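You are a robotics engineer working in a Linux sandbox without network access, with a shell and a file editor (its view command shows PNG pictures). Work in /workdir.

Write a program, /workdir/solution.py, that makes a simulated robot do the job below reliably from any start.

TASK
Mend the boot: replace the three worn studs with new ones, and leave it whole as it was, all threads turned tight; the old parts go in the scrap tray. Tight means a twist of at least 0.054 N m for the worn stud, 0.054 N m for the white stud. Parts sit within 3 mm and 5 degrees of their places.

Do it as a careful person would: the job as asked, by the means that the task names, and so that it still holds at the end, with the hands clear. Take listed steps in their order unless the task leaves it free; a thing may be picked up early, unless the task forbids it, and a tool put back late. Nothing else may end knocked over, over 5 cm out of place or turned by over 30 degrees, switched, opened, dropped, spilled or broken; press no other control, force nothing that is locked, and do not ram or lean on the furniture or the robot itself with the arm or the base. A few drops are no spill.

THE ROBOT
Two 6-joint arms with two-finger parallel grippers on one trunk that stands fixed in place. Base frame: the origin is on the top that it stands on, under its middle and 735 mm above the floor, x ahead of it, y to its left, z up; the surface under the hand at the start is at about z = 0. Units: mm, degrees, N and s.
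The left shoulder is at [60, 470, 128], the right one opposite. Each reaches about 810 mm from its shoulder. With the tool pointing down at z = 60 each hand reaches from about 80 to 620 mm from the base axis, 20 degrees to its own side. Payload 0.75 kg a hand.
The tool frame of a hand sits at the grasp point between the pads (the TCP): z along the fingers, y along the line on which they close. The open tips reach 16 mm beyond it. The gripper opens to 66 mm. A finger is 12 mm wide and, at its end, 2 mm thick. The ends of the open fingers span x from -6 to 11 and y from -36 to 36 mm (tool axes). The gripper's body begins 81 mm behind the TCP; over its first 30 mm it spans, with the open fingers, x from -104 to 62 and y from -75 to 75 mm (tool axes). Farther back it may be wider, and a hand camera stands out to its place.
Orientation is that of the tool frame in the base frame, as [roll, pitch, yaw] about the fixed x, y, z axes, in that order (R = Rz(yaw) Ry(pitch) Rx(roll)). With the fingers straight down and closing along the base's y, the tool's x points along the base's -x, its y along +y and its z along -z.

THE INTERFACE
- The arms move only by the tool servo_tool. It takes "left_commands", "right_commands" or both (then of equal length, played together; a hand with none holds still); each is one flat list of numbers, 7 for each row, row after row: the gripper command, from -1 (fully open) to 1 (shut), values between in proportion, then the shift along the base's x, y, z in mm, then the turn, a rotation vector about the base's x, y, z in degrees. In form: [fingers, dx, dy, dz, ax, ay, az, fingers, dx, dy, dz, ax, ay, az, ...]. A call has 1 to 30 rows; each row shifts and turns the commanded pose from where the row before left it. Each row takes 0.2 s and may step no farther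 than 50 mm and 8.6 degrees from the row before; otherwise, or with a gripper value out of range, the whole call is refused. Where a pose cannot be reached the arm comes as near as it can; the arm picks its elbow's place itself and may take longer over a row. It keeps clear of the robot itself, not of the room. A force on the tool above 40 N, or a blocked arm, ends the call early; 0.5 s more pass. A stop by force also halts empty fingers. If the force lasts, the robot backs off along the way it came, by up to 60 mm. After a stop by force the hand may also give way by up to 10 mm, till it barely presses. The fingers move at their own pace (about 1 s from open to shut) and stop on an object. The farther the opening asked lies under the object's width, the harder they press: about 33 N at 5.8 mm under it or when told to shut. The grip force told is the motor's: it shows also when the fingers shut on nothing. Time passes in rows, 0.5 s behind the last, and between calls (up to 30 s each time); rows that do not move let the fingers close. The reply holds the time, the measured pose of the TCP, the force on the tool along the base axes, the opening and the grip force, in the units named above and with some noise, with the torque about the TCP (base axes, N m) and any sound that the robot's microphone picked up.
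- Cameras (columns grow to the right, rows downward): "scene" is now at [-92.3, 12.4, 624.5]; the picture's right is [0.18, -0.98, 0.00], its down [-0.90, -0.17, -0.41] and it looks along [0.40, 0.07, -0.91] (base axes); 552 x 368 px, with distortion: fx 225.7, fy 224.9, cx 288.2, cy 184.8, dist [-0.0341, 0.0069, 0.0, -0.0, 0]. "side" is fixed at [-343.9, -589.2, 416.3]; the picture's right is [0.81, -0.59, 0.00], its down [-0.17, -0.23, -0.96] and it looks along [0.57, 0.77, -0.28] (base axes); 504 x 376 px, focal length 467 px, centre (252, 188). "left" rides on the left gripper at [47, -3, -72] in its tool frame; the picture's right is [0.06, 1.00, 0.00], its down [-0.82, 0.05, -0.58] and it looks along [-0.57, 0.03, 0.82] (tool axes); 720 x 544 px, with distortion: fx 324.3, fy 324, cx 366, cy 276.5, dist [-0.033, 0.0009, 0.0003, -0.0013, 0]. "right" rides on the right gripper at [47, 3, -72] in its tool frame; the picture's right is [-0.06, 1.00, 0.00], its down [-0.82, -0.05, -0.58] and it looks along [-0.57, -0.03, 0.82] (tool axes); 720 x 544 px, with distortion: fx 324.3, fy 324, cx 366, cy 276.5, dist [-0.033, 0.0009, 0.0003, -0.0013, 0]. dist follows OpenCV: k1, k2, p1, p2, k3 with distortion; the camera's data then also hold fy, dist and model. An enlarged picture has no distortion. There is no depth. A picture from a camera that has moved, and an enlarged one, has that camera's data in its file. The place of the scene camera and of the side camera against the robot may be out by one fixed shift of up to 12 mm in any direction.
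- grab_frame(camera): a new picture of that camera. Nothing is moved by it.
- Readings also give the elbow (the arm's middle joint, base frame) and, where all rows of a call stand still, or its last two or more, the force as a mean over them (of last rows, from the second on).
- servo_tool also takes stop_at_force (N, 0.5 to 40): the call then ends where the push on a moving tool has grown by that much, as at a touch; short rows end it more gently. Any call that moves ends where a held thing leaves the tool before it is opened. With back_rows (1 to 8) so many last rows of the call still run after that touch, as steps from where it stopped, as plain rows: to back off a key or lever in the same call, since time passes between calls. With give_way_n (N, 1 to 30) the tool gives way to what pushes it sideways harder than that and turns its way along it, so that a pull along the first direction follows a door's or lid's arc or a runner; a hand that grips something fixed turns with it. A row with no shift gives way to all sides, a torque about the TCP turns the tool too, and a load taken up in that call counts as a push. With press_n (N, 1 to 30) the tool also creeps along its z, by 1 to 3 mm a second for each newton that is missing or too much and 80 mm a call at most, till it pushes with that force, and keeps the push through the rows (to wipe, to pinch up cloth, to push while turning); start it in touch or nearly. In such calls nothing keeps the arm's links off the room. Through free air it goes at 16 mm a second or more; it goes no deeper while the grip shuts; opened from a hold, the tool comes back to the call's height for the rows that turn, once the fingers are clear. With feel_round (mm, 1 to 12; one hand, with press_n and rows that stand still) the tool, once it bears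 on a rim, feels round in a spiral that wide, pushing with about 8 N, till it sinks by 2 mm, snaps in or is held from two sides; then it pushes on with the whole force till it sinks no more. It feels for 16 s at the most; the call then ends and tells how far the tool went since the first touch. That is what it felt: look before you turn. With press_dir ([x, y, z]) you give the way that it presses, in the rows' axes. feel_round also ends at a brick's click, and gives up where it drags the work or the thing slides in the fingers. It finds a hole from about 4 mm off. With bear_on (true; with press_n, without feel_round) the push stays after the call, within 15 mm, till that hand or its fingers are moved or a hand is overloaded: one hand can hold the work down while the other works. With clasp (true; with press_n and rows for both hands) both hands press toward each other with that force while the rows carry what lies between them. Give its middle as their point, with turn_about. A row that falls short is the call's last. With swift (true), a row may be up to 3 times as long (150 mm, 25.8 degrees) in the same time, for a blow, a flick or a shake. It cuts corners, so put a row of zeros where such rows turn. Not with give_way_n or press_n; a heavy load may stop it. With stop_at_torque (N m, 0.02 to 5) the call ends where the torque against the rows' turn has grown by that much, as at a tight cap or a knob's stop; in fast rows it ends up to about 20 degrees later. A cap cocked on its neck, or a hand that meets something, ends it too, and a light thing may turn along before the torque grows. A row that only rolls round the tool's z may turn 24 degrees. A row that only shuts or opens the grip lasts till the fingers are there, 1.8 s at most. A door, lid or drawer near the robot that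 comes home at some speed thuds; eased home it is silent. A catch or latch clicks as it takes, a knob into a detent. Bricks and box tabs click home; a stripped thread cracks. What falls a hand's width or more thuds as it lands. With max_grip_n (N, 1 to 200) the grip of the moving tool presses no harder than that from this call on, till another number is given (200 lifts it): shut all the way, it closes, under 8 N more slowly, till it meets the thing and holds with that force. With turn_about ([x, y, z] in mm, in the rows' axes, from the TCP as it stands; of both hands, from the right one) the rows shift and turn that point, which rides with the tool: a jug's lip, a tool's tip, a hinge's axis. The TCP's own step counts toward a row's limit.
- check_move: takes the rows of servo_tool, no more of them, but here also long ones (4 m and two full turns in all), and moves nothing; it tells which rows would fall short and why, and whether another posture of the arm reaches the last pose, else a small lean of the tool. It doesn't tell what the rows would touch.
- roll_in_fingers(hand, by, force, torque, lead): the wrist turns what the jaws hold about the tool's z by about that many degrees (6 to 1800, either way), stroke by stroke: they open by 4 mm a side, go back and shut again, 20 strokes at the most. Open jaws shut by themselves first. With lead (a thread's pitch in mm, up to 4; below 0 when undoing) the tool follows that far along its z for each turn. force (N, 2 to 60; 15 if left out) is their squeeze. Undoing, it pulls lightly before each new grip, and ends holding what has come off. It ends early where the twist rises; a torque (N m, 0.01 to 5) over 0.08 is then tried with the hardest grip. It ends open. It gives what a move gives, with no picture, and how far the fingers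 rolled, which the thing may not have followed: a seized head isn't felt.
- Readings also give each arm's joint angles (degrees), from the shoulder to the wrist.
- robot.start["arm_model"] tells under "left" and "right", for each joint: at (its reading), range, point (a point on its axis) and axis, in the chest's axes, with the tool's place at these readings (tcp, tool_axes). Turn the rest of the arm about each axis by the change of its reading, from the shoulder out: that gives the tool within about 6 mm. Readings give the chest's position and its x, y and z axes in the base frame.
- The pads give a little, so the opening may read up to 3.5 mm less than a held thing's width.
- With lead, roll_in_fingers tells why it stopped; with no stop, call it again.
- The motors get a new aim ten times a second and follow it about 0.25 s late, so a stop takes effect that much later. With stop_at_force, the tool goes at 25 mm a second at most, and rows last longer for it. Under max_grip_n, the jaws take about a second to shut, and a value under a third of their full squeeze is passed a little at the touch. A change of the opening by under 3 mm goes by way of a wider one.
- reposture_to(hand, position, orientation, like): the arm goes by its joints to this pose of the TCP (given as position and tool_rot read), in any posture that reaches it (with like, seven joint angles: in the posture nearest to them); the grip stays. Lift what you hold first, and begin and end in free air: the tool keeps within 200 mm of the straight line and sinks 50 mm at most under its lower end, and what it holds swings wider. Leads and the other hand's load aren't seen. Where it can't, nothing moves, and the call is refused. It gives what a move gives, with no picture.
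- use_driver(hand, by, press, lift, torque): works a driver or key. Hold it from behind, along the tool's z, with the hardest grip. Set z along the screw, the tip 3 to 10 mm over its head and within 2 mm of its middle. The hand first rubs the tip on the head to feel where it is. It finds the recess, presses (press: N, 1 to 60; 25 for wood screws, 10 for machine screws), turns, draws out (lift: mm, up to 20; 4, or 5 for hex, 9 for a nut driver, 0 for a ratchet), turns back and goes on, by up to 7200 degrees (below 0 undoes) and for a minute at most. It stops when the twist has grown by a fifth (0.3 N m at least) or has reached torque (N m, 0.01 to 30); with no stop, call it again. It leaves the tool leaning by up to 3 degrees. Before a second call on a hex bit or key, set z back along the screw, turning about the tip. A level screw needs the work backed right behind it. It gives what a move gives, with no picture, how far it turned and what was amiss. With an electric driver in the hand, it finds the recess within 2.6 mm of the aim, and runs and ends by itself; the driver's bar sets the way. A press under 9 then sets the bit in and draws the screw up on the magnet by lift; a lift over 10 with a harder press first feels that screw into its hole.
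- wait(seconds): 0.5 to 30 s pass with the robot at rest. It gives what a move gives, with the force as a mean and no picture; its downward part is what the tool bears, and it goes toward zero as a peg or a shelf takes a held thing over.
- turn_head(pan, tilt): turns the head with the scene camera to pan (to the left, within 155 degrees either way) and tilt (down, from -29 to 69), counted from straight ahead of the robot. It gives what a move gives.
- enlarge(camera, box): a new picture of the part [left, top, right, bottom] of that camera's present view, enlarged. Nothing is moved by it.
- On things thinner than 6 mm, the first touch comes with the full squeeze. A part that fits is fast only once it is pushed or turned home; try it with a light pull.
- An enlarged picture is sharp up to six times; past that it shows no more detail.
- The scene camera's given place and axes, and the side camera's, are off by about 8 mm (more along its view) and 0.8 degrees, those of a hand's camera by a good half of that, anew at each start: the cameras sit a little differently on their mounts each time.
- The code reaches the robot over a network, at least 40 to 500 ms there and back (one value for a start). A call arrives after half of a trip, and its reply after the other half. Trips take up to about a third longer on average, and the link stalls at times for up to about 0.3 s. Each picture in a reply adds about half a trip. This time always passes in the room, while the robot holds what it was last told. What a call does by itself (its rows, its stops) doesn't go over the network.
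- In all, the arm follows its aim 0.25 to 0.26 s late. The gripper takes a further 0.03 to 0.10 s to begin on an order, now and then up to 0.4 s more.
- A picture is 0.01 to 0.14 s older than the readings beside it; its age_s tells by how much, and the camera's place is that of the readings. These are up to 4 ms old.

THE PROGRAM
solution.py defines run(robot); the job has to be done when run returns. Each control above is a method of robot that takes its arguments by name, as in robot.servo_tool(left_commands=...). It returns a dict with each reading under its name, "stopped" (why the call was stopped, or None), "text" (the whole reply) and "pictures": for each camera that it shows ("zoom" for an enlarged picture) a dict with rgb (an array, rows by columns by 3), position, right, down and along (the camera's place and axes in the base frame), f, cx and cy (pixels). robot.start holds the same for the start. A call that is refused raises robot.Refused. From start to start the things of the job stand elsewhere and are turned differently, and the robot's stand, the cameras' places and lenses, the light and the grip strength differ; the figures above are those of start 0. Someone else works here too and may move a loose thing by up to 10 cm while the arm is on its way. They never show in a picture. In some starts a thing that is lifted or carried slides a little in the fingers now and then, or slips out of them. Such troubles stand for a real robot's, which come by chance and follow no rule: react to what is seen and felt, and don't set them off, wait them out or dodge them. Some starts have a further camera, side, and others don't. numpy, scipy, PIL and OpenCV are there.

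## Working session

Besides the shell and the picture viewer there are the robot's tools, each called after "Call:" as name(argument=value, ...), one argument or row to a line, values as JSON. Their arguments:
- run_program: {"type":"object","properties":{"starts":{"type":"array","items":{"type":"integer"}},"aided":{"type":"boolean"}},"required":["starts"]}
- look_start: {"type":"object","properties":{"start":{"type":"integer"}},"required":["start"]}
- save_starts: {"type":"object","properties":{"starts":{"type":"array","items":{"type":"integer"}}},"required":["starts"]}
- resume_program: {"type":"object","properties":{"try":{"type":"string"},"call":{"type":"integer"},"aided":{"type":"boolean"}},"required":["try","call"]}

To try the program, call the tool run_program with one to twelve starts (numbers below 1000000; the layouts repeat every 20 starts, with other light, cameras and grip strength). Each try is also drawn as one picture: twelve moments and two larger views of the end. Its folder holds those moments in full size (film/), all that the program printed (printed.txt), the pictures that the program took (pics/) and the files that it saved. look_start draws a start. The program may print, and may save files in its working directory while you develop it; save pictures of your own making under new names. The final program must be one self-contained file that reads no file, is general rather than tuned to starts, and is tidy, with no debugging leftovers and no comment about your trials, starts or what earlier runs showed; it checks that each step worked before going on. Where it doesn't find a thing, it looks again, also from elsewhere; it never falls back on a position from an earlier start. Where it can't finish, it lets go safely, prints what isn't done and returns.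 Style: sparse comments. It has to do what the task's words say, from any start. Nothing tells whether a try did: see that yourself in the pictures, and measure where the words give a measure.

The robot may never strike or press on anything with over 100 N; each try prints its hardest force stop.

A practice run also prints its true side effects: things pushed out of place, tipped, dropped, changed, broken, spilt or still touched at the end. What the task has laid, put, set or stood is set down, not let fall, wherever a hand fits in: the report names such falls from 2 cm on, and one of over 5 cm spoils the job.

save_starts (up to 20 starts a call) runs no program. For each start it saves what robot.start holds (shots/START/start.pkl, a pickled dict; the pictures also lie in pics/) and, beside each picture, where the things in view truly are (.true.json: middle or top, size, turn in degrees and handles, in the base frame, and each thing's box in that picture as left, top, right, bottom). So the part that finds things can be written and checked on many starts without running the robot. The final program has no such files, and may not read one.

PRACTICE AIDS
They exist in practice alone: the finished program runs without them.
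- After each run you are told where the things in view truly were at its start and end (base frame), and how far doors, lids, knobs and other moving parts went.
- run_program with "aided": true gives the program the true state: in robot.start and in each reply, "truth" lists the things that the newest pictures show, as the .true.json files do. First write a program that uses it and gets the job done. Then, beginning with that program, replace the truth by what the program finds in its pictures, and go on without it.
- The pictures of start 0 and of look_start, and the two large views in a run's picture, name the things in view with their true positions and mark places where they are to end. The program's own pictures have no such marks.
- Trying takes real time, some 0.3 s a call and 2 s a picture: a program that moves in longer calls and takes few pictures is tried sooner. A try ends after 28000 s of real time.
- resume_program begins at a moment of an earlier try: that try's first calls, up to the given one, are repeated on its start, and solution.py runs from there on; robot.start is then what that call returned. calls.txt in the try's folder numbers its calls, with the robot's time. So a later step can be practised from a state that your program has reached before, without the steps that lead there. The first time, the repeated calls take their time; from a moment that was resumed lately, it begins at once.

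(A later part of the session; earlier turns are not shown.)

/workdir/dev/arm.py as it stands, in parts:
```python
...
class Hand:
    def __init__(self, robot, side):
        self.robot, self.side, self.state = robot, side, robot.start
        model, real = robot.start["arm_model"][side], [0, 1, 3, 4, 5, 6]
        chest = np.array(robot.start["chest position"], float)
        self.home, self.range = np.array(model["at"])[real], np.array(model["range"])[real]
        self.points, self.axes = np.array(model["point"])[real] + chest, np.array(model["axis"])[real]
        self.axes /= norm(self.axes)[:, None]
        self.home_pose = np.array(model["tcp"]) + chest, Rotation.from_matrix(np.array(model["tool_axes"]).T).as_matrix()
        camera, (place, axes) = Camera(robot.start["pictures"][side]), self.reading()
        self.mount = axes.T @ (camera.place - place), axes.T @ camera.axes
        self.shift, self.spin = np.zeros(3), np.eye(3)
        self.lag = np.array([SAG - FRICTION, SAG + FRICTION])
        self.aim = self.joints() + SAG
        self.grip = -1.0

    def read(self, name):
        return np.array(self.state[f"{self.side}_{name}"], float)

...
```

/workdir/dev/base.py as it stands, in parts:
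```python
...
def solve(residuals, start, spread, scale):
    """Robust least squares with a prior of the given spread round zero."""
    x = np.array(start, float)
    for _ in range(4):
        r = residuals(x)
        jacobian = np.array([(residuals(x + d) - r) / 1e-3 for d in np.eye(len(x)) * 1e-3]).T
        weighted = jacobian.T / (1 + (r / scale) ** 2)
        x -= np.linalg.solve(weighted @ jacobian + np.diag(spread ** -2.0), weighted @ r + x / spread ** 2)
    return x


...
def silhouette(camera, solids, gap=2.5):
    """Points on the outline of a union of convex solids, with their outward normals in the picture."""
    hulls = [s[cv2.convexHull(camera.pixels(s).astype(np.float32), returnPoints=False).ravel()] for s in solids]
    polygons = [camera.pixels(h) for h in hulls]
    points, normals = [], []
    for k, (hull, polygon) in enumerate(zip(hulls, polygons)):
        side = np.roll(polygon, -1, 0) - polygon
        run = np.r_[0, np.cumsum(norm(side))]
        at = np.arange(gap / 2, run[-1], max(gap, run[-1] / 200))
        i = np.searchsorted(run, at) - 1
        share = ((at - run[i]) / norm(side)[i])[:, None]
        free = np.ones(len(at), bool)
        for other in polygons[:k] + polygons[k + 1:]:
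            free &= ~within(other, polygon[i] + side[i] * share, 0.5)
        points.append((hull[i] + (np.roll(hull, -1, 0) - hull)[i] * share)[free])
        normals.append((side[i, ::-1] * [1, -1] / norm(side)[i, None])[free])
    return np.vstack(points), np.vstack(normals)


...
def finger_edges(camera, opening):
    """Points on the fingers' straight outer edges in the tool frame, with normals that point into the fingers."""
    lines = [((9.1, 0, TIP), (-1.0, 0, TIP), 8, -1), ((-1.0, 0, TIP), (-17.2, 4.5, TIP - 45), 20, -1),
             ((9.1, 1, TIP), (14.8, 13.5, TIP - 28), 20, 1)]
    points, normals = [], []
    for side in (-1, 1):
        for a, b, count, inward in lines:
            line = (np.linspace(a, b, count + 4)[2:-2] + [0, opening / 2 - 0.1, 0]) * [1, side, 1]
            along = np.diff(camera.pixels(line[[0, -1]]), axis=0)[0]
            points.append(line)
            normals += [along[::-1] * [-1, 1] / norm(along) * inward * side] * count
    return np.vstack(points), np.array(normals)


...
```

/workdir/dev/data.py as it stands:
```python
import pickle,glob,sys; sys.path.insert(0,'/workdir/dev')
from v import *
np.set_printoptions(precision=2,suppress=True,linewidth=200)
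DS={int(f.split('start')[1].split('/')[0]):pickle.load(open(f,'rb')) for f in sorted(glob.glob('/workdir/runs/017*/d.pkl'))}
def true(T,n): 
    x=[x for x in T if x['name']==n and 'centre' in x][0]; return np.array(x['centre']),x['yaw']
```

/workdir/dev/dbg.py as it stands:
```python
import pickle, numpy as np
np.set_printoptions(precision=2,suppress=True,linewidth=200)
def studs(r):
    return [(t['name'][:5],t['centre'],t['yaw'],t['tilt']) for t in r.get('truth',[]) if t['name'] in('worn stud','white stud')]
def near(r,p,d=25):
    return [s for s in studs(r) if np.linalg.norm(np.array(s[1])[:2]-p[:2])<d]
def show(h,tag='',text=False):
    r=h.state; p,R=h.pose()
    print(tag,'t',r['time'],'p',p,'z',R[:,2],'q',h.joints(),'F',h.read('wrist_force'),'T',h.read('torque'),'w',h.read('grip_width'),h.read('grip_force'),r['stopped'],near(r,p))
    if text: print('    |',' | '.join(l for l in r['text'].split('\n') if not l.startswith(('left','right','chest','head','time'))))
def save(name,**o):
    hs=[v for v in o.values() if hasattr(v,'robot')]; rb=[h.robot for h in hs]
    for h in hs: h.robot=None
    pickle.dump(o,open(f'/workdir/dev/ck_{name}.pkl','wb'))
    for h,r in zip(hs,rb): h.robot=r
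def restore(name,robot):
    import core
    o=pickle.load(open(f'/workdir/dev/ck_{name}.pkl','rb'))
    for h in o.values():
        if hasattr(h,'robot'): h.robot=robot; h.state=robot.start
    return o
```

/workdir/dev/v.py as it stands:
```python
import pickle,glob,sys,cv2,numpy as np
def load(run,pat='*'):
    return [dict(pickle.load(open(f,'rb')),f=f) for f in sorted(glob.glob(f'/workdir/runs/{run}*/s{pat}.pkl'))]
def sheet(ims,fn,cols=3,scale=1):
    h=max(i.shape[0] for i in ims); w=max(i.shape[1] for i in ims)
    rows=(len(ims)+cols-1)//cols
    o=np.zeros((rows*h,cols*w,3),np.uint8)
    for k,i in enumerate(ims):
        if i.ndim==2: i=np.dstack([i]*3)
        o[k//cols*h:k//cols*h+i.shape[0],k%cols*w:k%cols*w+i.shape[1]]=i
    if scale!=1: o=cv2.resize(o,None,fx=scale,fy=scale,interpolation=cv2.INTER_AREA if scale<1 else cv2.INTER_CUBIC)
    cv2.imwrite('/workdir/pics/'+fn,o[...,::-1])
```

View /workdir/pics/a.png

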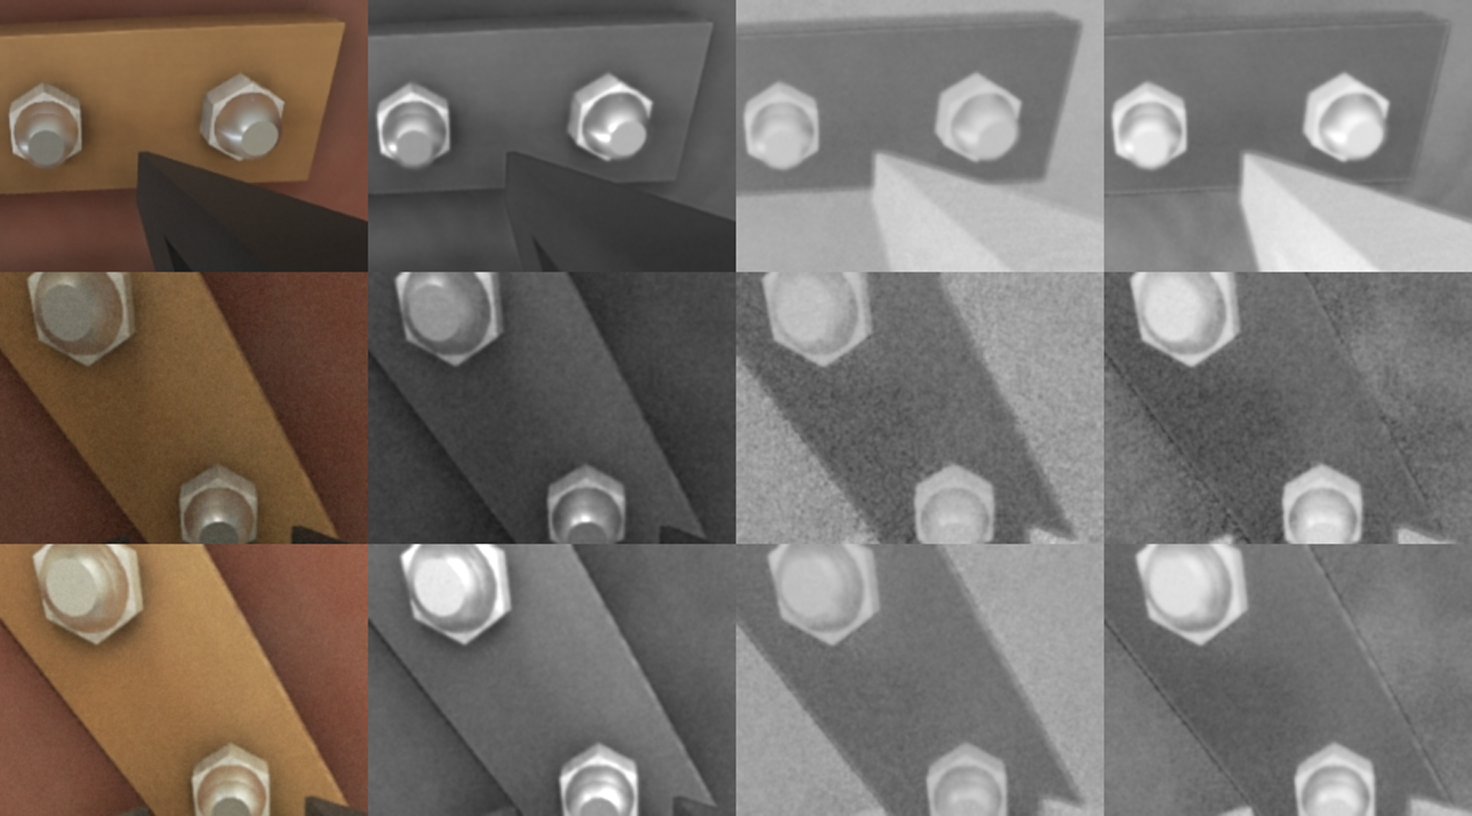

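View /workdir/pics/b.png

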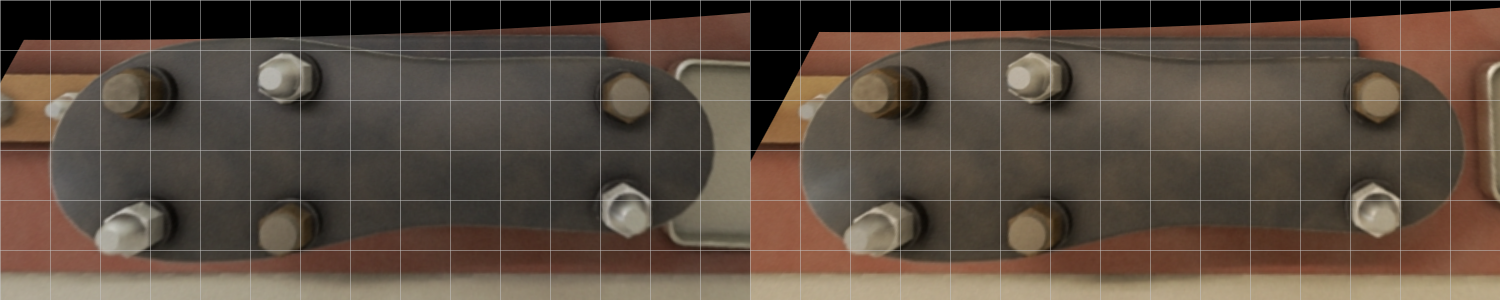

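```bash
cd /workdir && cat > dev/p1.py <<'E'
"""Replaces the worn studs of a football boot with two soft arms, guided by the hand cameras."""
import cv2
import numpy as np
from scipy.ndimage import map_coordinates
from scipy.spatial.transform import Rotation

UP = np.array([0.0, 0.0, 1.0])
DOWN = np.diag([-1.0, 1.0, -1.0])

# The parts, in mm. A stud's heights count from the underside of its hexagon.
FLATS, HEX_HEIGHT, SHANK, PITCH = 16.4, 8.6, 5.0, 1.0
CONES = {"new": (7.8, 4.4, 18.0), "worn": (7.7, 6.8, 11.6)}
BUSH_RADIUS = 4.15
SOLE_HEIGHT, BLOCK_HEIGHT, TRAY_HEIGHT = 134.0, 24.0, 29.0
SOLE_SEATS = [(-23, -90), (29, -90), (-29, -32), (29, -32), (-21.5, 98), (21.5, 98)]
SOLE_WIDTHS = ([-130, -120, -100, -70, -35, 0, 30, 100, 120, 135], [0, 21, 37, 44, 44, 36, 33, 35, 27, 0])
BLOCK_SEATS = [(0, -46.7), (0, 0), (0, 46.7)]
BLOCK_SIZE, TRAY_SIZE = np.array([40.0, 140.0]), np.array([85.0, 110.0])

# The arms, in mm and degrees, joints from the shoulder out.
FULL_OPENING, TIP, WRIST, SPAN = 66.0, 16.0, 199.8, 599.0
SAG = np.array([0, -0.9, -0.4, 0, 0, 0])
FRICTION = np.array([0.10, 0.65, 0.15, 0.22, 0.15, 0.15])

WARM, GREY, YELLOW = range(3)
CELL = 2.5
TABLE = np.stack(np.meshgrid(np.arange(-40, 620, CELL), np.arange(-480, 480, CELL), indexing="ij"), -1)


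class Trouble(Exception):
    pass


def turn(vector):
    return Rotation.from_rotvec(np.array(vector, float), degrees=True).as_matrix()


def turn_of(matrix):
    return Rotation.from_matrix(matrix).as_rotvec(degrees=True)


def norm(v):
    return np.linalg.norm(v, axis=-1)


def wrap(angle, period=360.0):
    return (angle + period / 2) % period - period / 2


def ramp(value, low, high):
    return np.clip((value - low) / (high - low), 0, 1).astype(np.float32)


def solve(residuals, start, spread, scale):
    """Robust least squares with a prior of the given spread round zero."""
    x = np.array(start, float)
    for _ in range(3):
        r = residuals(x)
        jacobian = np.array([(residuals(x + d) - r) / 1e-3 for d in np.eye(len(x)) * 1e-3]).T
        weighted = jacobian.T / (1 + (r / scale) ** 2)
        x -= np.linalg.solve(weighted @ jacobian + np.diag(spread ** -2.0), weighted @ r + x / spread ** 2)
    return x


class Camera:
    def __init__(self, picture, place=None, axes=None):
        self.picture = picture
        if place is None:
            place = np.array(picture["position"], float)
            axes = Rotation.from_matrix(np.c_[picture["right"], picture["down"], picture["along"]]).as_matrix()
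        self.place, self.axes = place, axes
        self.focal = np.array([picture["f"], picture.get("fy", picture["f"])], float)
        self.centre = np.array([picture["cx"], picture["cy"]], float) - 0.5
        self.dist = np.array(picture.get("dist", np.zeros(5)), float)

    def carried(self, place, axes):
        return Camera(self.picture, place + axes @ self.place, axes @ self.axes)

    def moved(self, step, pivot):
        spin = turn(step[3:])
        return self.carried(pivot + step[:3] - spin @ pivot, spin)

    def pixels(self, points):
        local = (np.asarray(points, float) - self.place) @ self.axes
        depth = np.maximum(local[..., 2], 1.0)
        x, y = local[..., 0] / depth, local[..., 1] / depth
        r2 = np.minimum(x * x + y * y, 4.0)
        k1, k2, p1, p2 = self.dist[:4]
        radial = 1 + k1 * r2 + k2 * r2 * r2
        bent = [x * radial + 2 * p1 * x * y + p2 * (r2 + 2 * x * x), y * radial + p1 * (r2 + 2 * y * y) + 2 * p2 * x * y]
        return np.stack(bent, -1) * self.focal + self.centre


def ring(radius, height, count, start=0.0):
    angle = np.radians(start) + np.arange(count) * 2 * np.pi / count
    return np.c_[radius * np.cos(angle), radius * np.sin(angle), np.full(count, height)]


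def stud_solids(kind, yaw=0.0):
    foot, top, height = CONES[kind]
    corner = FLATS / np.sqrt(3)
    return [np.r_[ring(corner, 0, 6, yaw), ring(corner, HEX_HEIGHT, 6, yaw)],
            np.r_[ring(foot, HEX_HEIGHT, 16), ring(top, height, 16)]]


def within(polygon, pixels, margin):
    side = np.roll(polygon, -1, 0) - polygon
    outward = side[:, ::-1] * [1, -1] / np.maximum(norm(side), 1e-6)[:, None]
    return (((pixels[:, None] - polygon) * outward).sum(2) < margin).all(1)


def silhouette(camera, solids, gap=2.5):
    """Points on the outline of a union of convex solids, with their outward normals in the picture."""
    hulls = [s[cv2.convexHull(camera.pixels(s).astype(np.float32), returnPoints=False).ravel()] for s in solids]
    polygons = [camera.pixels(h) for h in hulls]
    points, normals = [], []
    for k, (hull, polygon) in enumerate(zip(hulls, polygons)):
        side = np.roll(polygon, -1, 0) - polygon
        run = np.r_[0, np.cumsum(norm(side))]
        at = np.arange(gap / 2, run[-1], max(gap, run[-1] / 200))
        i = np.searchsorted(run, at) - 1
        share = ((at - run[i]) / norm(side)[i])[:, None]
        free = np.ones(len(at), bool)
        for other in polygons[:k] + polygons[k + 1:]:
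            free &= ~within(other, polygon[i] + side[i] * share, 0.5)
        points.append((hull[i] + (np.roll(hull, -1, 0) - hull)[i] * share)[free])
        normals.append((side[i, ::-1] * [1, -1] / norm(side)[i, None])[free])
    return np.vstack(points), np.vstack(normals)


def outlines(camera, parts):
    found = [(*silhouette(camera, solids), layer) for solids, layer in parts]
    return (np.vstack([f[0] for f in found]), np.vstack([f[1] for f in found]),
            np.concatenate([np.full(len(f[0]), f[2]) for f in found]))


def finger_edges(camera, opening):
    """Points on the fingers' straight outer edges in the tool frame, with normals that point into the fingers."""
    lines = [((9.1, 0, TIP), (-1.0, 0, TIP), 8, -1), ((-1.0, 0, TIP), (-17.2, 4.5, TIP - 45), 20, -1),
             ((9.1, 1, TIP), (14.8, 13.5, TIP - 28), 20, 1)]
    points, normals = [], []
    for side in (-1, 1):
        for a, b, count, inward in lines:
            line = (np.linspace(a, b, count + 4)[2:-2] + [0, opening / 2 - 0.1, 0]) * [1, side, 1]
            along = np.diff(camera.pixels(line[[0, -1]]), axis=0)[0]
            points.append(line)
            normals += [along[::-1] * [-1, 1] / norm(along) * inward * side] * count
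    return np.vstack(points), np.array(normals), np.full(len(normals), WARM)


def finger_mask(camera, opening):
    mask = np.zeros(camera.picture["rgb"].shape[:2], np.uint8)
    shape = np.array([(9, 0, 16), (-1, 0, 16), (-23, 6, -45), (-23, 80, -45), (16, 80, -18), (16, 16, -18), (9, 1.2, 16)])
    for side in (-1, 1):
        corners = camera.pixels((shape + [0, opening / 2, 0]) * [1, side, 1])
        cv2.fillPoly(mask, [np.int32(np.clip(corners, -5000, 5000))], 1)
    return cv2.dilate(mask, np.ones((9, 9), np.uint8))


class View:
    """A picture in three grey layers, in each of which some of the parts stand out bright."""

    def __init__(self, camera, mask=None):
        self.camera, self.rgb = camera, cv2.GaussianBlur(camera.picture["rgb"].astype(np.float32), (0, 0), 0.7)
        self.mask = np.zeros(self.rgb.shape[:2], np.uint8) if mask is None else mask
        red, green, blue = self.rgb.transpose(2, 0, 1) + 4
        self.layers = np.array([10 * np.sqrt(red + 1.5 * np.maximum(red - blue, 0)), 120 * np.log(blue / red), 120 * np.log(green / blue)])

    def shows(self, pixels):
        limit = np.array(self.mask.shape[::-1]) - 1
        at = np.int32(np.clip(pixels, 0, limit))
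        return ((pixels > 4) & (pixels < limit - 4)).all(-1) & (self.mask[at[..., 1], at[..., 0]] == 0)

    def colours(self, points):
        pixels = self.camera.pixels(points)
        at = np.int32(pixels[self.shows(pixels)] + 0.5)
        return self.rgb[at[:, 1], at[:, 0]] + 4

    def edges(self, pixels, normals, layers, reach):
        """Offset and steepness of the steepest fall of the picture along each normal."""
        steps = np.arange(-reach - 1, reach + 1.01, 0.5)
        line = pixels[:, None] + normals[:, None] * steps[:, None]
        at = np.array([line + (normals[:, ::-1] * [-k, k])[:, None] for k in (-1, 0, 1)])
        layer = np.broadcast_to(layers[:, None], at.shape[:3])
        profile = map_coordinates(self.layers, [layer, at[..., 1], at[..., 0]], order=1, mode="nearest").mean(0)
        fall = (profile[:, :-4] - profile[:, 4:]) / 2
        best = np.clip(fall.argmax(1), 1, fall.shape[1] - 2)
        before, peak, after = (fall[np.arange(len(best)), best + k] for k in (-1, 0, 1))
        fraction = np.clip((before - after) / (2 * np.minimum(before - 2 * peak + after, -1e-6)), -1, 1)
        return steps[2:-2][best] + 0.5 * fraction, np.where(peak >= np.maximum(before, after), peak, 0)

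    def search(self, model, pivot, rolls=range(-10, 11, 2), rises=(-10, 0, 10), width=90):
        """The camera's step that lays the model's outlines roughly on the picture."""
        soft = [cv2.GaussianBlur(layer, (0, 0), 2.5) for layer in self.layers]
        slope = np.array([np.dstack([cv2.Sobel(s, -1, 1, 0), cv2.Sobel(s, -1, 0, 1)]) / 8 for s in soft])
        slope *= ((1 - self.mask) / (norm(slope) + 1))[..., None]
        slope[:, [0, -1]] = slope[:, :, [0, -1]] = 0
        shifts = np.stack(np.meshgrid(*[np.arange(-width, width + 1, 3)] * 2), -1).reshape(-1, 1, 2)
        best = (-1.0,)
        for roll in rolls:
            for rise in rises:
                trial = self.camera.moved(np.array([0, 0, rise, 0, 0, roll]), pivot)
                points, normals, layers = (a[::3] for a in model(trial))
                pixels = trial.pixels(points) + shifts
                at = np.int32(np.clip(pixels + 0.5, 0, np.array(self.mask.shape[::-1]) - 1))
                score = -(slope[layers, at[..., 1], at[..., 0]] * normals).sum(2).mean(1)
                if score.max() > best[0]:
                    best = (score.max(), points, pixels[score.argmax()])
        _, points, pixels = best
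        return solve(lambda x: 0.1 * (self.camera.moved(x, pivot).pixels(points) - pixels).ravel(),
                     np.zeros(6), np.array([10, 10, 10, 4, 4, 4.0]), 10)

    def fit(self, model, pivot, spread, step=np.zeros(6), reaches=(10, 6, 4, 3, 2, 2)):
        """The camera's step that lays the outlines exactly on the picture, and the share of them that is met."""
        for reach in reaches:
            trial = self.camera.moved(step, pivot)
            outline = model(trial)
            seen = self.shows(trial.pixels(outline[0]))
            if seen.sum() < 15:
                return step, 0.0
            points, normals, layers = (a[seen] for a in outline)
            offset, steepness = self.edges(trial.pixels(points), normals, layers, reach)
            edge, weight = trial.pixels(points) + normals * offset[:, None], ramp(steepness, 0, 6)
            step = solve(lambda x: ((self.camera.moved(x, pivot).pixels(points) - edge) * normals).sum(1) * weight,
                         step, np.array(spread, float), max(0.5, reach / 4))
        return step, float(((abs(offset) < 1) & (weight > 0.4)).mean())

    def agreement(self, parts):
        points, normals, layers = outlines(self.camera, parts)
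        pixels = self.camera.pixels(points)
        seen = self.shows(pixels)
        if seen.sum() < 12:
            return 0.0
        offset, steepness = self.edges(pixels[seen], normals[seen], layers[seen], 3)
        return float((ramp(steepness, 0, 6) / (1 + offset ** 2)).mean())

    def from_above(self, height):
        pixels = self.camera.pixels(np.dstack([TABLE, np.full(TABLE.shape[:2], height)])).astype(np.float32)
        return cv2.remap(self.rgb, pixels[..., 0], pixels[..., 1], cv2.INTER_LINEAR) + 4, self.shows(pixels)


def match(zones, size, period, count=1):
    """The best (score, x, y, yaw) on the table for a thing, given maps of how well each of its zones is suited."""
    steps = np.arange(-size, size + 1, CELL)
    grid = np.stack(np.meshgrid(steps, steps, indexing="ij"), -1)
    best, best_yaw = np.zeros(TABLE.shape[:2]), np.zeros(TABLE.shape[:2])
    for yaw in np.arange(-period / 2, period / 2, 3.0):
        local, score = grid @ turn(UP * yaw)[:2, :2], 1.0
        for suited, zone in zones:
            kernel = zone(local).astype(np.float32)
            score = score * cv2.filter2D(suited, -1, kernel / kernel.sum(), borderType=cv2.BORDER_CONSTANT)
        best, best_yaw = np.maximum(best, score), np.where(score > best, yaw, best_yaw)
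    found = []
    for _ in range(count):
        at = np.unravel_index(best.argmax(), best.shape)
        found.append((best[at], *TABLE[at], best_yaw[at]))
        best = best * (norm(TABLE - TABLE[at]) > 60)
    return found


def beyond(local, size):
    return (abs(local) - size / 2).max(-1)


def nearest(local, spots):
    return norm(local[..., None, :] - np.array(spots)).min(-1)


def find_boot(view):
    rgb, seen = view.from_above(SOLE_HEIGHT + 4)
    red = rgb[..., 0] / np.percentile(rgb[seen][:, 0], 80)
    dark = ramp(red, 0.66, 0.52) * seen
    spots = ramp(cv2.morphologyEx(red, cv2.MORPH_TOPHAT, np.ones((11, 11))), 0.03, 0.2)

    def past_rim(local):
        return np.maximum(abs(local[..., 0]) - np.interp(local[..., 1], *SOLE_WIDTHS), abs(local[..., 1] - 2.5) - 132.5)

    return match([(dark, lambda p: (past_rim(p) < -3) & (nearest(p, SOLE_SEATS) > 15)),
                  (1 - dark, lambda p: abs(past_rim(p) - 10) < 6),
                  (spots, lambda p: nearest(p, SOLE_SEATS) < 7)], 150, 360)[0]


def find_block(view):
    rgb, seen = view.from_above(BLOCK_HEIGHT - 3)
    hue = np.log(rgb[..., 1] / rgb[..., 2])
    yellow = ramp(hue - np.median(hue[seen]), 0.1, 0.3) * seen
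    return match([(yellow, lambda p: (beyond(p, BLOCK_SIZE) < 0) & (nearest(p, BLOCK_SEATS) > 14)),
                  (1 - yellow, lambda p: abs(beyond(p, BLOCK_SIZE) - 10) < 7)], 90, 180)[0]


def find_tray(view, count=1):
    rgb, seen = view.from_above(TRAY_HEIGHT)
    light, hue = np.log(rgb[..., 1]), np.log(rgb[..., 0] / rgb[..., 1])
    lines = cv2.morphologyEx(light, cv2.MORPH_CLOSE, np.ones((5, 5))) - cv2.morphologyEx(light, cv2.MORPH_OPEN, np.ones((5, 5)))
    rim = ramp(lines, 0.04, 0.25) * seen
    plain = ramp(abs(hue - np.percentile(hue[seen], 25)), 0.3, 0.2) * ramp(light - np.percentile(light[seen], 80), -0.9, -0.6) * seen
    sides = [lambda p, k=k, s=s: (abs(beyond(p, TRAY_SIZE) + 3) < 3.5) & (s * p[..., k] > TRAY_SIZE[k] / 2 - 7) for k in (0, 1) for s in (-1, 1)]
    return match([(plain * (1 - rim), lambda p: beyond(p, TRAY_SIZE) < -16),
                  *[(0.2 + 0.8 * rim, side) for side in sides]], 75, 180, count)


class Seat:
    """A hole for a stud, and the kind of stud that is in it, if any."""

    def __init__(self, holder, offset):
        self.holder, self.offset = holder, np.array([*offset, 0.0])
        self.kind, self.yaw, self.rise = "new", 0.0, 0.0

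    @property
    def place(self):
        return self.holder.place + turn(UP * self.holder.yaw) @ self.offset

    def parts(self):
        if self.kind is None:
            return [([ring(BUSH_RADIUS, 0, 16) + self.place], WARM)] if self.holder.threaded else []
        solids = stud_solids(self.kind, self.holder.yaw + self.yaw)
        return [([s + self.place + UP * self.rise for s in solids], WARM if self.holder.threaded else GREY)]

    def measure(self, view, name, values):
        """Keeps the one of these values for yaw or rise that suits the picture best."""
        scores = []
        for value in values:
            setattr(self, name, value)
            scores.append(view.agreement(self.parts()))
        setattr(self, name, values[np.argmax(scores)])
        return max(scores)


class Holder:
    """The boot, or the block that holds the new studs."""

    def __init__(self, name, height, offsets, finder):
        self.name, self.height, self.finder, self.threaded = name, height, finder, name == "boot"
        self.place, self.yaw = None, 0.0
        self.seats = [Seat(self, offset) for offset in offsets]

    def model(self, camera):
        parts = [part for seat in self.seats for part in seat.parts()]
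        if not self.threaded:
            corners = np.array([(x, y, z) for x in (-0.5, 0.5) for y in np.linspace(-0.5, 0.5, 2) for z in (-16, 0)])
            parts.append(([(corners * [*BLOCK_SIZE, 1]) @ turn(UP * self.yaw).T + self.place], YELLOW))
        return outlines(camera, parts)
E
cat > dev/t1.py <<'E'
from data import *
from p1 import *
import time
for k,d in DS.items():
    T=d['truth']; v=View(Camera(d['scene'])); t0=time.time(); out=[k]
    for f,n in ((find_boot,'boot stand'),(find_block,'stud block')):
        p,y=true(T,n); out.append(np.array(f(v))-[0,p[0],p[1],y+90])
    p,y=true(T,'scrap tray'); c=np.array(find_tray(v,3))-[0,p[0],p[1],wrap(y+90,180)]
    print(*out,*c,round(time.time()-t0,1))
    for n in('tray','bootleft','block'):
        e=d[n]; loc=Camera(e['pic'],*e['mount']); hv=View(loc.carried(*e['pose']),finger_mask(loc,e['w']))
        print('     ',n,*(np.array(find_tray(hv,2))-[0,p[0],p[1],wrap(y+90,180)]),end='')
    print()
E
cd dev && python3 t1.py
```

```text
0 [  0.46   0.5  -12.     0.  ] [ 0.63  0.5  -7.    0.  ] [   0.07  255.5  -502.    -15.  ] [   0.04  268.   -417.     60.  ] [   0.02  338.   -522.    -90.  ] 4.0
      tray [ 0.71 -2.    0.5   3.  ] [   0.03    8.   -177.      0.  ]      bootleft [ 0.44  0.5  15.5   0.  ] [   0.06  203.   -229.5   -15.  ]      block [   0.09  160.5  -482.     -9.  ] [   0.04  308.   -364.5   -75.  ]
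15 [ 0.37 -2.    5.5   3.  ] [ 0.58 -2.    0.5   0.  ] [   0.1  322.  -343.5  -82. ] [   0.05  309.5  -276.    -73.  ] [  0.04  19.5    1.5  -85.  ] 4.1
      tray [ 0.75 -0.5  -1.   -1.  ] [  0.06 177.   -51.   -79.  ]      bootleft [ 0.31 -5.5  -1.   -4.  ] [   0.06  247.   -118.5   -10.  ]      block [   0.05  214.5  -376.   -172.  ] [   0.02  -43.   -448.5   -88.  ]
16 [ 0.4  5.5 10.5  0. ] [ 0.64 -2.    8.    0.  ] [ 0.05 10.5  18.    0.  ] [  0.03 220.5  -34.5  -93.  ] [   0.02  173.   -322.     69.  ] 4.2
      tray [ 0.78 -2.    3.    0.  ] [  0.08 185.5  -69.5   -9.  ]      bootleft [ 0.58  0.5  18.    3.  ] [   0.06   10.5  -339.5   -87.  ]      block [   0.02  -24.5  -492.     -6.  ] [   0.01  -19.5  -592.      9.  ]
22 [  0.41 -17.    -4.5    0.  ] [  0.7 -19.5  -2.    0. ] [   0.08  310.5  -459.5     3.  ] [  0.06 -22.    -2.     3.  ] [   0.03  298.   -382.     75.  ] 4.2
      tray [0.69 3.   0.5  3.  ] [   0.03   13.   -174.5     0.  ]      bootleft [  0.46  -4.5  -27.     3.  ] [   0.05  250.5  -252.     69.  ]      block [   0.09  220.5  -447.      3.  ] [   0.04  238.   -504.5   -87.  ]
31 [0.41 8.   0.5  0.  ] [ 0.53  5.5  -2.    0.  ] [   0.03  360.5  -449.5   -12.  ] [   0.02  360.5  -379.5    69.  ] [ 0.02 10.5   8.    3.  ] 4.2
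      tray [0.66 3.   3.   0.  ] [   0.03   20.5  -217.      3.  ]      bootleft [ 0.44 23.    8.    0.  ] [   0.04  303.   -194.5    75.  ]      block [   0.07  238.   -464.5    84.  ] [   0.05  240.5  -402.    -93.  ]
43 [0.44 8.   8.   0.  ] [ 0.64 10.5   8.    0.  ] [   0.09  280.5  -379.5   -15.  ] [   0.05  285.5  -317.     -6.  ] [   0.03  225.5  -122.     84.  ] 4.1
      tray [ 0.79 -2.   -4.5   3.  ] [  0.07 208.   -79.5   -3.  ]      bootleft [ 0.44  8.    5.5  -6.  ] [   0.08  210.5  -154.5    72.  ]      block [   0.03  180.5  -417.     78.  ] [   0.02  240.5  -429.5    78.  ]
7 [ 0.42  3.   -4.5   0.  ] [ 0.62  3.   -9.5   0.  ] [ 0.03 -5.   -5.   -2.  ] [ 0.02 60.   12.5   1.  ] [  0.02 100.   -55.   -95.  ] 4.3
      tray [ 0.59  0.    5.   -2.  ] [  0.11  80.    30.   -89.  ]      bootleft [0.29 7.5  5.   1.  ] [  0.07  90.    37.5  -47.  ]      block [   0.02  187.5  -177.5   -17.  ] [   0.02  105.   -182.5    70.  ]
9 [ 0.39  0.5  -2.    0.  ] [ 0.7 -4.5 -7.   0. ] [0.04 5.5  5.5  0.  ] [   0.03  160.5  -317.     84.  ] [   0.01  258.   -179.5   -84.  ] 4.2
      tray [ 0.76  3.   -7.    3.  ] [  0.05 230.5  -52.   -18.  ]      bootleft [  0.5  -4.5 -27.   -3. ] [   0.14  263.   -307.     -9.  ]      block [   0.01  -29.5  -489.5    -6.  ] [   0.01   -9.5  -594.5   -24.  ]
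```

```bash
cd /workdir/dev && cat >> dbg.py <<'E'
def overlay(view,camera,model,box=None,zoom=2):
    import cv2
    im=cv2.resize(view.camera.picture['rgb'],None,fx=zoom,fy=zoom,interpolation=cv2.INTER_CUBIC)
    px=camera.pixels(model(camera)[0]); ok=view.shows(px)
    for p,o in zip((px+.5)*zoom-.5,ok):
        if abs(p).max()<5000: cv2.circle(im,(int(round(p[0])),int(round(p[1]))),1,(0,255,0) if o else (0,90,255),-1)
    return im if box is None else im[box[1]*zoom:box[3]*zoom,box[0]*zoom:box[2]*zoom]
E
cat > t2.py <<'E'
from data import *
from p1 import *
from dbg import overlay
import time
ims=[]
for k,d in DS.items():
    T=d['truth']; p,_=true(T,'stud block'); H=Holder('block',24,BLOCK_SEATS,find_block); H.place=np.array([p[0],p[1],24.])
    sh,sp=np.zeros(3),np.eye(3); t0=time.time()
    for n in('block','b1','b2','b3'):
        e=d[n]; loc=Camera(e['pic'],*e['mount']); P,R=e['pose']; P,R=P+sh,sp@R
        v=View(loc.carried(P,R),finger_mask(loc,e['w']))
        st=v.search(H.model,P) if n=='block' else np.zeros(6)
        st,q=v.fit(H.model,P,[10,10,10,4,4,4] if n=='block' else [2,2,2,.7,.7,.7],st)
        sh=sh+st[:3]; sp=turn(st[3:])@sp; v.camera=v.camera.moved(st,P)
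        # per-stud residual
        res=[]
        for s in H.seats:
            m=lambda c:outlines(c,s.parts()); x,qq=v.fit(m,s.place,[1,1,.01,.01,.01,5],reaches=(2,2)); res+=[-x[0],-x[1],-x[5]]
        print(k,n,st,round(q,2),np.array(res).round(1))
        if k in(0,16,31): ims.append(overlay(v,v.camera,H.model,(130,0,600,330),1))
sheet(ims,'a.png',4,.8)
E
python3 t2.py
```

```text
0 block [ 2.72 -0.5  -3.46  0.15  1.6   0.63] 0.89 [-0.3  0.2  0.2 -0.  -0.  -0.1 -0.2 -0.1 -0.1]
0 b1 [-1.62 -0.33  1.24  0.14 -0.84  0.21] 0.92 [ 0.   0.  -0.1 -0.  -0.   0.2 -0.  -0.   0.1]
0 b2 [-0.6   0.61  0.17  0.44 -0.33  0.12] 0.91 [ 0.   0.   0.1 -0.1 -0.2 -0.  -0.  -0.1 -0. ]
0 b3 [ 0.91 -3.91 -1.34  1.61  0.36 -0.09] 0.63 [-0.  -0.  -0.   0.1  0.1  0.4 -0.1  0.3 -0. ]
15 block [ 4.08  3.25 -5.48 -0.34  2.37 -0.91] 0.75 [-0.3  0.2  0.4 -0.2 -0.1  0.1 -0.4 -0.1  0. ]
15 b1 [-3.43  0.13  1.9   0.1  -1.91 -0.28] 0.79 [ 0.1  0.1 -0.7 -0.   0.1  0.1 -0.  -0.  -0.3]
15 b2 [-0.95  0.03 -0.46  0.8  -0.69  0.25] 0.74 [ 0.   0.   0.5 -0.2 -0.2  0.1  0.  -0.1 -0.2]
15 b3 [-0.32 -1.97 -1.96 -0.91 -0.21 -0.31] 0.55 [-0.3  0.7  0.7 -0.2  0.8  1.3 -0.1 -0.  -0.2]
16 block [ 4.95 -1.42 -3.4  -0.14  2.98  1.5 ] 0.83 [-0.3  0.2 -0.3 -0.   0.1 -0.5 -0.3 -0.2  0.6]
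16 b1 [-3.04  0.59  1.31  0.12 -0.84  0.43] 0.76 [ 0.   0.1  0.7 -0.   0.  -0.3  0.  -0.1  0.3]
16 b2 [-0.88  0.04  0.19  0.29 -0.96  0.22] 0.77 [ 0.   0.   0.2 -0.1 -0.2 -0.2 -0.   0.  -1.5]
16 b3 [ 1.05 -0.88 -2.96 -0.45 -0.2  -0.76] 0.74 [-0.  -0.  -0.  -0.3  0.6 -0.2 -0.  -0.  -0.5]
22 block [ 1.09 -3.83 -3.58 -0.81  0.2   3.68] 0.77 [-0.1  0.1 -0.4  0.1 -0.  -0.2 -0.1 -0.1  0.2]
22 b1 [0.63 0.38 0.81 0.28 0.83 0.8 ] 0.93 [-0.   0.1  0.1 -0.  -0.   0.  -0.1 -0.   0.5]
22 b2 [-0.21  0.75 -0.34  0.23  1.04  0.3 ] 0.8 [ 0.   0.   0.3 -0.1 -0.2 -0.1 -0.2  0.  -0.6]
22 b3 [ 2.07 -2.8  -3.58  0.48 -0.34 -0.64] 0.85 [-0.  -0.  -0.  -0.3  1.1  0.6  0.1  0.   0.2]
31 block [ 0.21 -2.35 -1.62  0.18 -1.    0.46] 0.7 [-0.1  0.1  0.2  0.1  0.  -0.1 -0.1 -0.1 -0.1]
31 b1 [ 1.89 -0.09  0.51 -0.03  0.72  0.05] 0.83 [-0.   0.  -1.  -0.   0.1  0.2 -0.1 -0.   0.8]
31 b2 [-0.89  0.88  0.61 -0.24 -0.33 -0.05] 0.81 [-0.   0.   0.  -0.1 -0.1 -0.   0.1 -0.1  0.3]
31 b3 [ 1.11 -1.97 -3.42  0.35  0.95 -0.31] 0.66 [-0.  -0.  -0.  -0.4  1.1  0.1 -0.   0.  -0.2]
43 block [-1.81 -1.66 -3.51 -0.16 -0.57  1.4 ] 0.68 [-0.2  0.  -0.3  0.1 -0.  -0.6 -0.2  0.   0.9]
43 b1 [1.01 0.42 1.07 0.05 0.58 0.33] 0.83 [-0.   0.  -1.1 -0.   0.1  0.2 -0.  -0.   0. ]
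43 b2 [-0.14  0.49 -0.29  0.94  0.76  0.32] 0.79 [-0.   0.   0.3 -0.2 -0.3 -0.2 -0.  -0.1  0.5]
43 b3 [ 1.82 -2.93  1.68  0.42  1.29 -0.31] 0.58 [-0.4  0.2 -0.8 -0.5  0.5  1.1 -0.3  0.2 -0.3]
7 block [ 5.62 -1.6  -3.78 -0.2   1.88  1.53] 0.76 [-0.3  0.1 -0.3  0.  -0.   0.7 -0.2 -0.1 -0.4]
7 b1 [-1.96  0.26  0.8  -0.09 -0.97  0.46] 0.9 [ 0.  -0.  -0.  -0.   0.   0.5 -0.  -0.   0.8]
7 b2 [-1.56  0.96  0.09  0.54 -0.88  0.34] 0.82 [ 0.   0.   0.1 -0.1 -0.2  0.2  0.  -0.  -0.2]
7 b3 [-1.19 -1.62 -2.78  0.67 -1.6  -0.29] 0.72 [-0.  -0.  -0.   0.7  0.5 -1.5  0.3 -0.1  0.7]
9 block [ 3.35 -2.99 -3.86 -1.    0.38  2.11] 0.68 [-0.2  0.2  0.3  0.1 -0.1  0.4 -0.3 -0.1  0.5]
9 b1 [-0.21  0.4   1.17  0.25  0.52  0.55] 0.88 [-0.   0.1 -0.4 -0.   0.   0.1 -0.1 -0.1  0.4]
9 b2 [-0.78  1.04 -0.22  0.58 -0.97  0.22] 0.82 [ 0.   0.   0.3 -0.1 -0.3  0.5 -0.1 -0.2  0.2]
9 b3 [ 0.48 -2.98 -3.62  0.1   0.17 -0.63] 0.79 [-0.  -0.  -0.   0.1  0.8 -2.5 -0.2  0.1 -0.2]
```

View /workdir/pics/a.png

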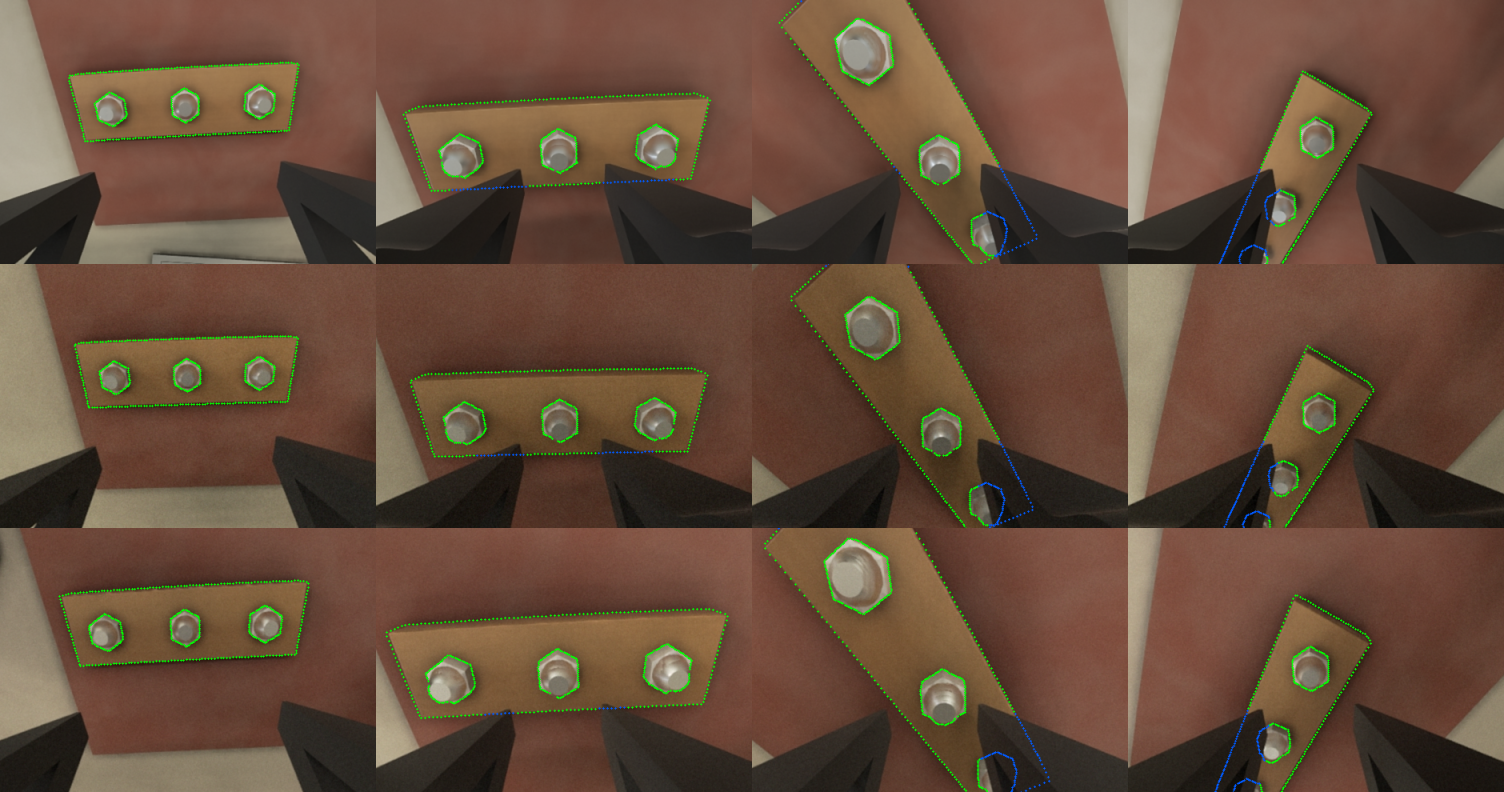

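```bash
cd /workdir/dev && python3 - <<'E'
s=open('p1.py').read()
old=s[s.index("    def fit(self"):s.index("    def agreement")]
new='''    def fit(self, model, pivot, spread, step=np.zeros(6), reaches=(10, 6, 4, 3, 2, 2)):
        """The camera's step that lays the outlines exactly on the picture, and the share of them that is met."""
        x, spread = np.r_[step, np.zeros(3)], np.r_[spread, np.full(3, 0.3)]  # the last three: blur swells the outlines
        for reach in reaches:
            trial = self.camera.moved(x[:6], pivot)
            outline = model(trial)
            seen = self.shows(trial.pixels(outline[0]))
            if seen.sum() < 15:
                return x[:6], 0.0
            points, normals, layers = (a[seen] for a in outline)
            pixels = trial.pixels(points) + normals * x[6 + layers, None]
            offset, steepness = self.edges(pixels, normals, layers, reach)
            edge, weight = pixels + normals * offset[:, None], ramp(steepness, 0, 6)
            x = solve(lambda x: (((self.camera.moved(x[:6], pivot).pixels(points) - edge) * normals).sum(1) + x[6 + layers]) * weight,
                      x, spread, max(0.5, reach / 4))
        self.swell = x[6:]
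        return x[:6], float(((abs(offset) < 1) & (weight > 0.4)).mean())

'''
s=s.replace(old,new); open('p1.py','w').write(s)
E
cat > t2.py <<'E'
from data import *
from p1 import *
import p1
def mk(var,L=140,W=40):
    def model(self,camera):
        parts = [part for seat in self.seats for part in seat.parts()]
        c = np.array([(x, y, z) for x in (-0.5, 0.5) for y in (-.5,.5) for z in ((-16, 0) if var=='y' else (0,))])
        parts.append(([(c * [W,L, 1]) + self.place], YELLOW if var=='y' else WARM))
        return outlines(camera, parts)
    return model
for var,sp0 in (('y',46.7),('w',46.7),('w',47)):
  Holder.model=mk(var); S=[];Q=[];SW=[]
  for k,d in DS.items():
    T=d['truth']; p,_=true(T,'stud block'); H=Holder('block',24,[(0,-sp0),(0,0),(0,sp0)],find_block); H.place=np.array([p[0],p[1],24.])
    sh,sp=np.zeros(3),np.eye(3); row=[];qq=[];sw=[]
    for n in('block','b1','b2','b3'):
        e=d[n]; loc=Camera(e['pic'],*e['mount']); P,R=e['pose']; P,R=P+sh,sp@R
        v=View(loc.carried(P,R),finger_mask(loc,e['w']))
        st=v.search(H.model,P,rolls=(-4,0,4),rises=(0,)) if n=='block' else np.zeros(6)
        st,q=v.fit(H.model,P,[10,10,10,4,4,4] if n=='block' else [2,2,2,.7,.7,.7],st)
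        sh=sh+st[:3]; sp=turn(st[3:])@sp; row.append(np.r_[sh,turn_of(sp)]); qq.append(q); sw.append(v.swell)
    S.append(row);Q.append(qq);SW.append(sw)
  S=np.array(S); D=S-S[:,2:3]
  print(var,sp0,'q',np.mean(Q,0),'swell',np.mean(SW,(0,1)),np.std(SW,(0,1)),'b2',S[:,2].mean(0),S[:,2].std(0)); print(np.c_[D.mean(0),D.std(0)][[0,1,3]])
E
python3 t2.py
```

```text
y 46.7 q [0.86 0.87 0.89 0.78] swell [0.   0.26 0.57] [0.   0.18 0.36] b2 [ 0.95 -0.23 -2.22 -0.28  0.5   1.65] [1.01 1.72 0.92 0.44 0.53 1.6 ]
[[ 3.28 -1.38 -0.89  0.1   1.47 -0.32  1.26  0.55  0.2   0.27  0.75  0.37]
 [ 0.97 -1.04 -0.17  0.17  0.57 -0.02  0.51  0.3   0.34  0.24  0.68  0.08]
 [ 0.95 -1.84 -1.95 -0.04  0.16 -0.31  0.35  0.5   0.47  0.41  0.33  0.19]]
w 46.7 q [0.86 0.89 0.92 0.94] swell [0.07 0.28 0.  ] [0.18 0.11 0.  ] b2 [ 0.12 -0.   -2.01 -0.66 -0.87  1.52] [1.18 1.79 0.94 0.44 0.42 1.61]
[[-0.62 -1.13  0.01  0.21  0.19 -0.25  1.3   0.98  0.48  0.62  0.86  0.41]
 [ 0.38 -1.02  0.05  0.29  0.4   0.    0.19  0.36  0.38  0.37  0.44  0.1 ]
 [ 0.14 -1.09  0.49  0.33  0.39 -0.07  0.38  0.38  0.37  0.32  0.26  0.23]]
w 47 q [0.9  0.96 0.94 0.96] swell [0.18 0.38 0.  ] [0.18 0.11 0.  ] b2 [ 0.1  -0.35 -1.42 -0.47 -0.68  1.57] [1.12 1.75 0.9  0.35 0.35 1.59]
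[[ 0.02 -0.78  0.33  0.03  0.44 -0.29  0.6   0.43  0.3   0.27  0.52  0.38]
 [ 0.49 -0.64  0.18  0.1   0.58 -0.04  0.23  0.23  0.35  0.2   0.3   0.09]
 [ 0.19 -0.58 -0.16  0.06  0.22 -0.11  0.37  0.36  0.37  0.36  0.2   0.2 ]]
```

```bash
cd /workdir/dev && sed -i "s/^for var,sp0 in .*/for var,sp0,L,W in (('w',47.2,140,40),('w',47,139.5,40),('w',47,140,39.5),('w',47,140,40.5)):/; s/Holder.model=mk(var)/Holder.model=mk(var,L,W)/; s/print(var,sp0,/print(var,sp0,L,W,/" t2.py && python3 t2.py
```

```text
w 47.2 140 40 q [0.91 0.97 0.94 0.97] swell [0.29 0.41 0.  ] [0.19 0.13 0.  ] b2 [ 0.01 -0.7  -1.12 -0.17 -0.69  1.66] [1.14 1.74 0.88 0.35 0.35 1.59]
[[-0.12 -0.39  0.52 -0.29  0.39 -0.39  0.42  0.4   0.28  0.23  0.42  0.36]
 [ 0.41 -0.24  0.2  -0.24  0.53 -0.15  0.29  0.26  0.33  0.2   0.31  0.07]
 [ 0.15 -0.11 -0.5  -0.29  0.15 -0.2   0.4   0.39  0.37  0.35  0.18  0.19]]
w 47 139.5 40 q [0.91 0.97 0.94 0.97] swell [0.19 0.33 0.  ] [0.18 0.12 0.  ] b2 [ 0.05 -0.52 -1.5  -0.19 -0.77  1.66] [1.16 1.73 0.9  0.36 0.35 1.59]
[[-0.47 -0.6   0.21 -0.26  0.22 -0.39  0.47  0.37  0.27  0.23  0.48  0.37]
 [ 0.43 -0.44  0.08 -0.22  0.5  -0.16  0.3   0.25  0.33  0.2   0.35  0.07]
 [ 0.08 -0.68 -0.47 -0.2   0.15 -0.18  0.41  0.38  0.38  0.35  0.19  0.2 ]]
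w 47 140 39.5 q [0.85 0.92 0.9  0.96] swell [0.49 0.37 0.  ] [0.22 0.14 0.  ] b2 [ 0.5  -0.3  -1.49 -0.55 -0.09  1.52] [1.   1.76 0.88 0.33 0.43 1.6 ]
[[ 0.48 -0.76  0.15  0.08  0.28 -0.25  0.83  0.92  0.33  0.52  0.59  0.35]
 [ 0.4  -0.7   0.18  0.2   0.25  0.01  0.27  0.29  0.32  0.3   0.3   0.09]
 [ 0.44 -0.34 -0.42 -0.08  0.1  -0.14  0.37  0.37  0.35  0.33  0.19  0.2 ]]
w 47 140 40.5 q [0.93 0.97 0.95 0.96] swell [-0.17  0.36  0.  ] [0.19 0.1  0.  ] b2 [-0.18 -0.37 -1.39 -0.42 -1.06  1.6 ] [1.23 1.75 0.92 0.36 0.44 1.61]
[[-1.09 -0.72  0.32 -0.05  0.09 -0.35  0.52  0.34  0.32  0.25  0.59  0.39]
 [ 0.35 -0.6   0.06  0.01  0.54 -0.1   0.31  0.25  0.37  0.19  0.42  0.08]
 [-0.15 -0.81  0.07  0.19  0.16 -0.08  0.44  0.38  0.4   0.35  0.21  0.23]]
```

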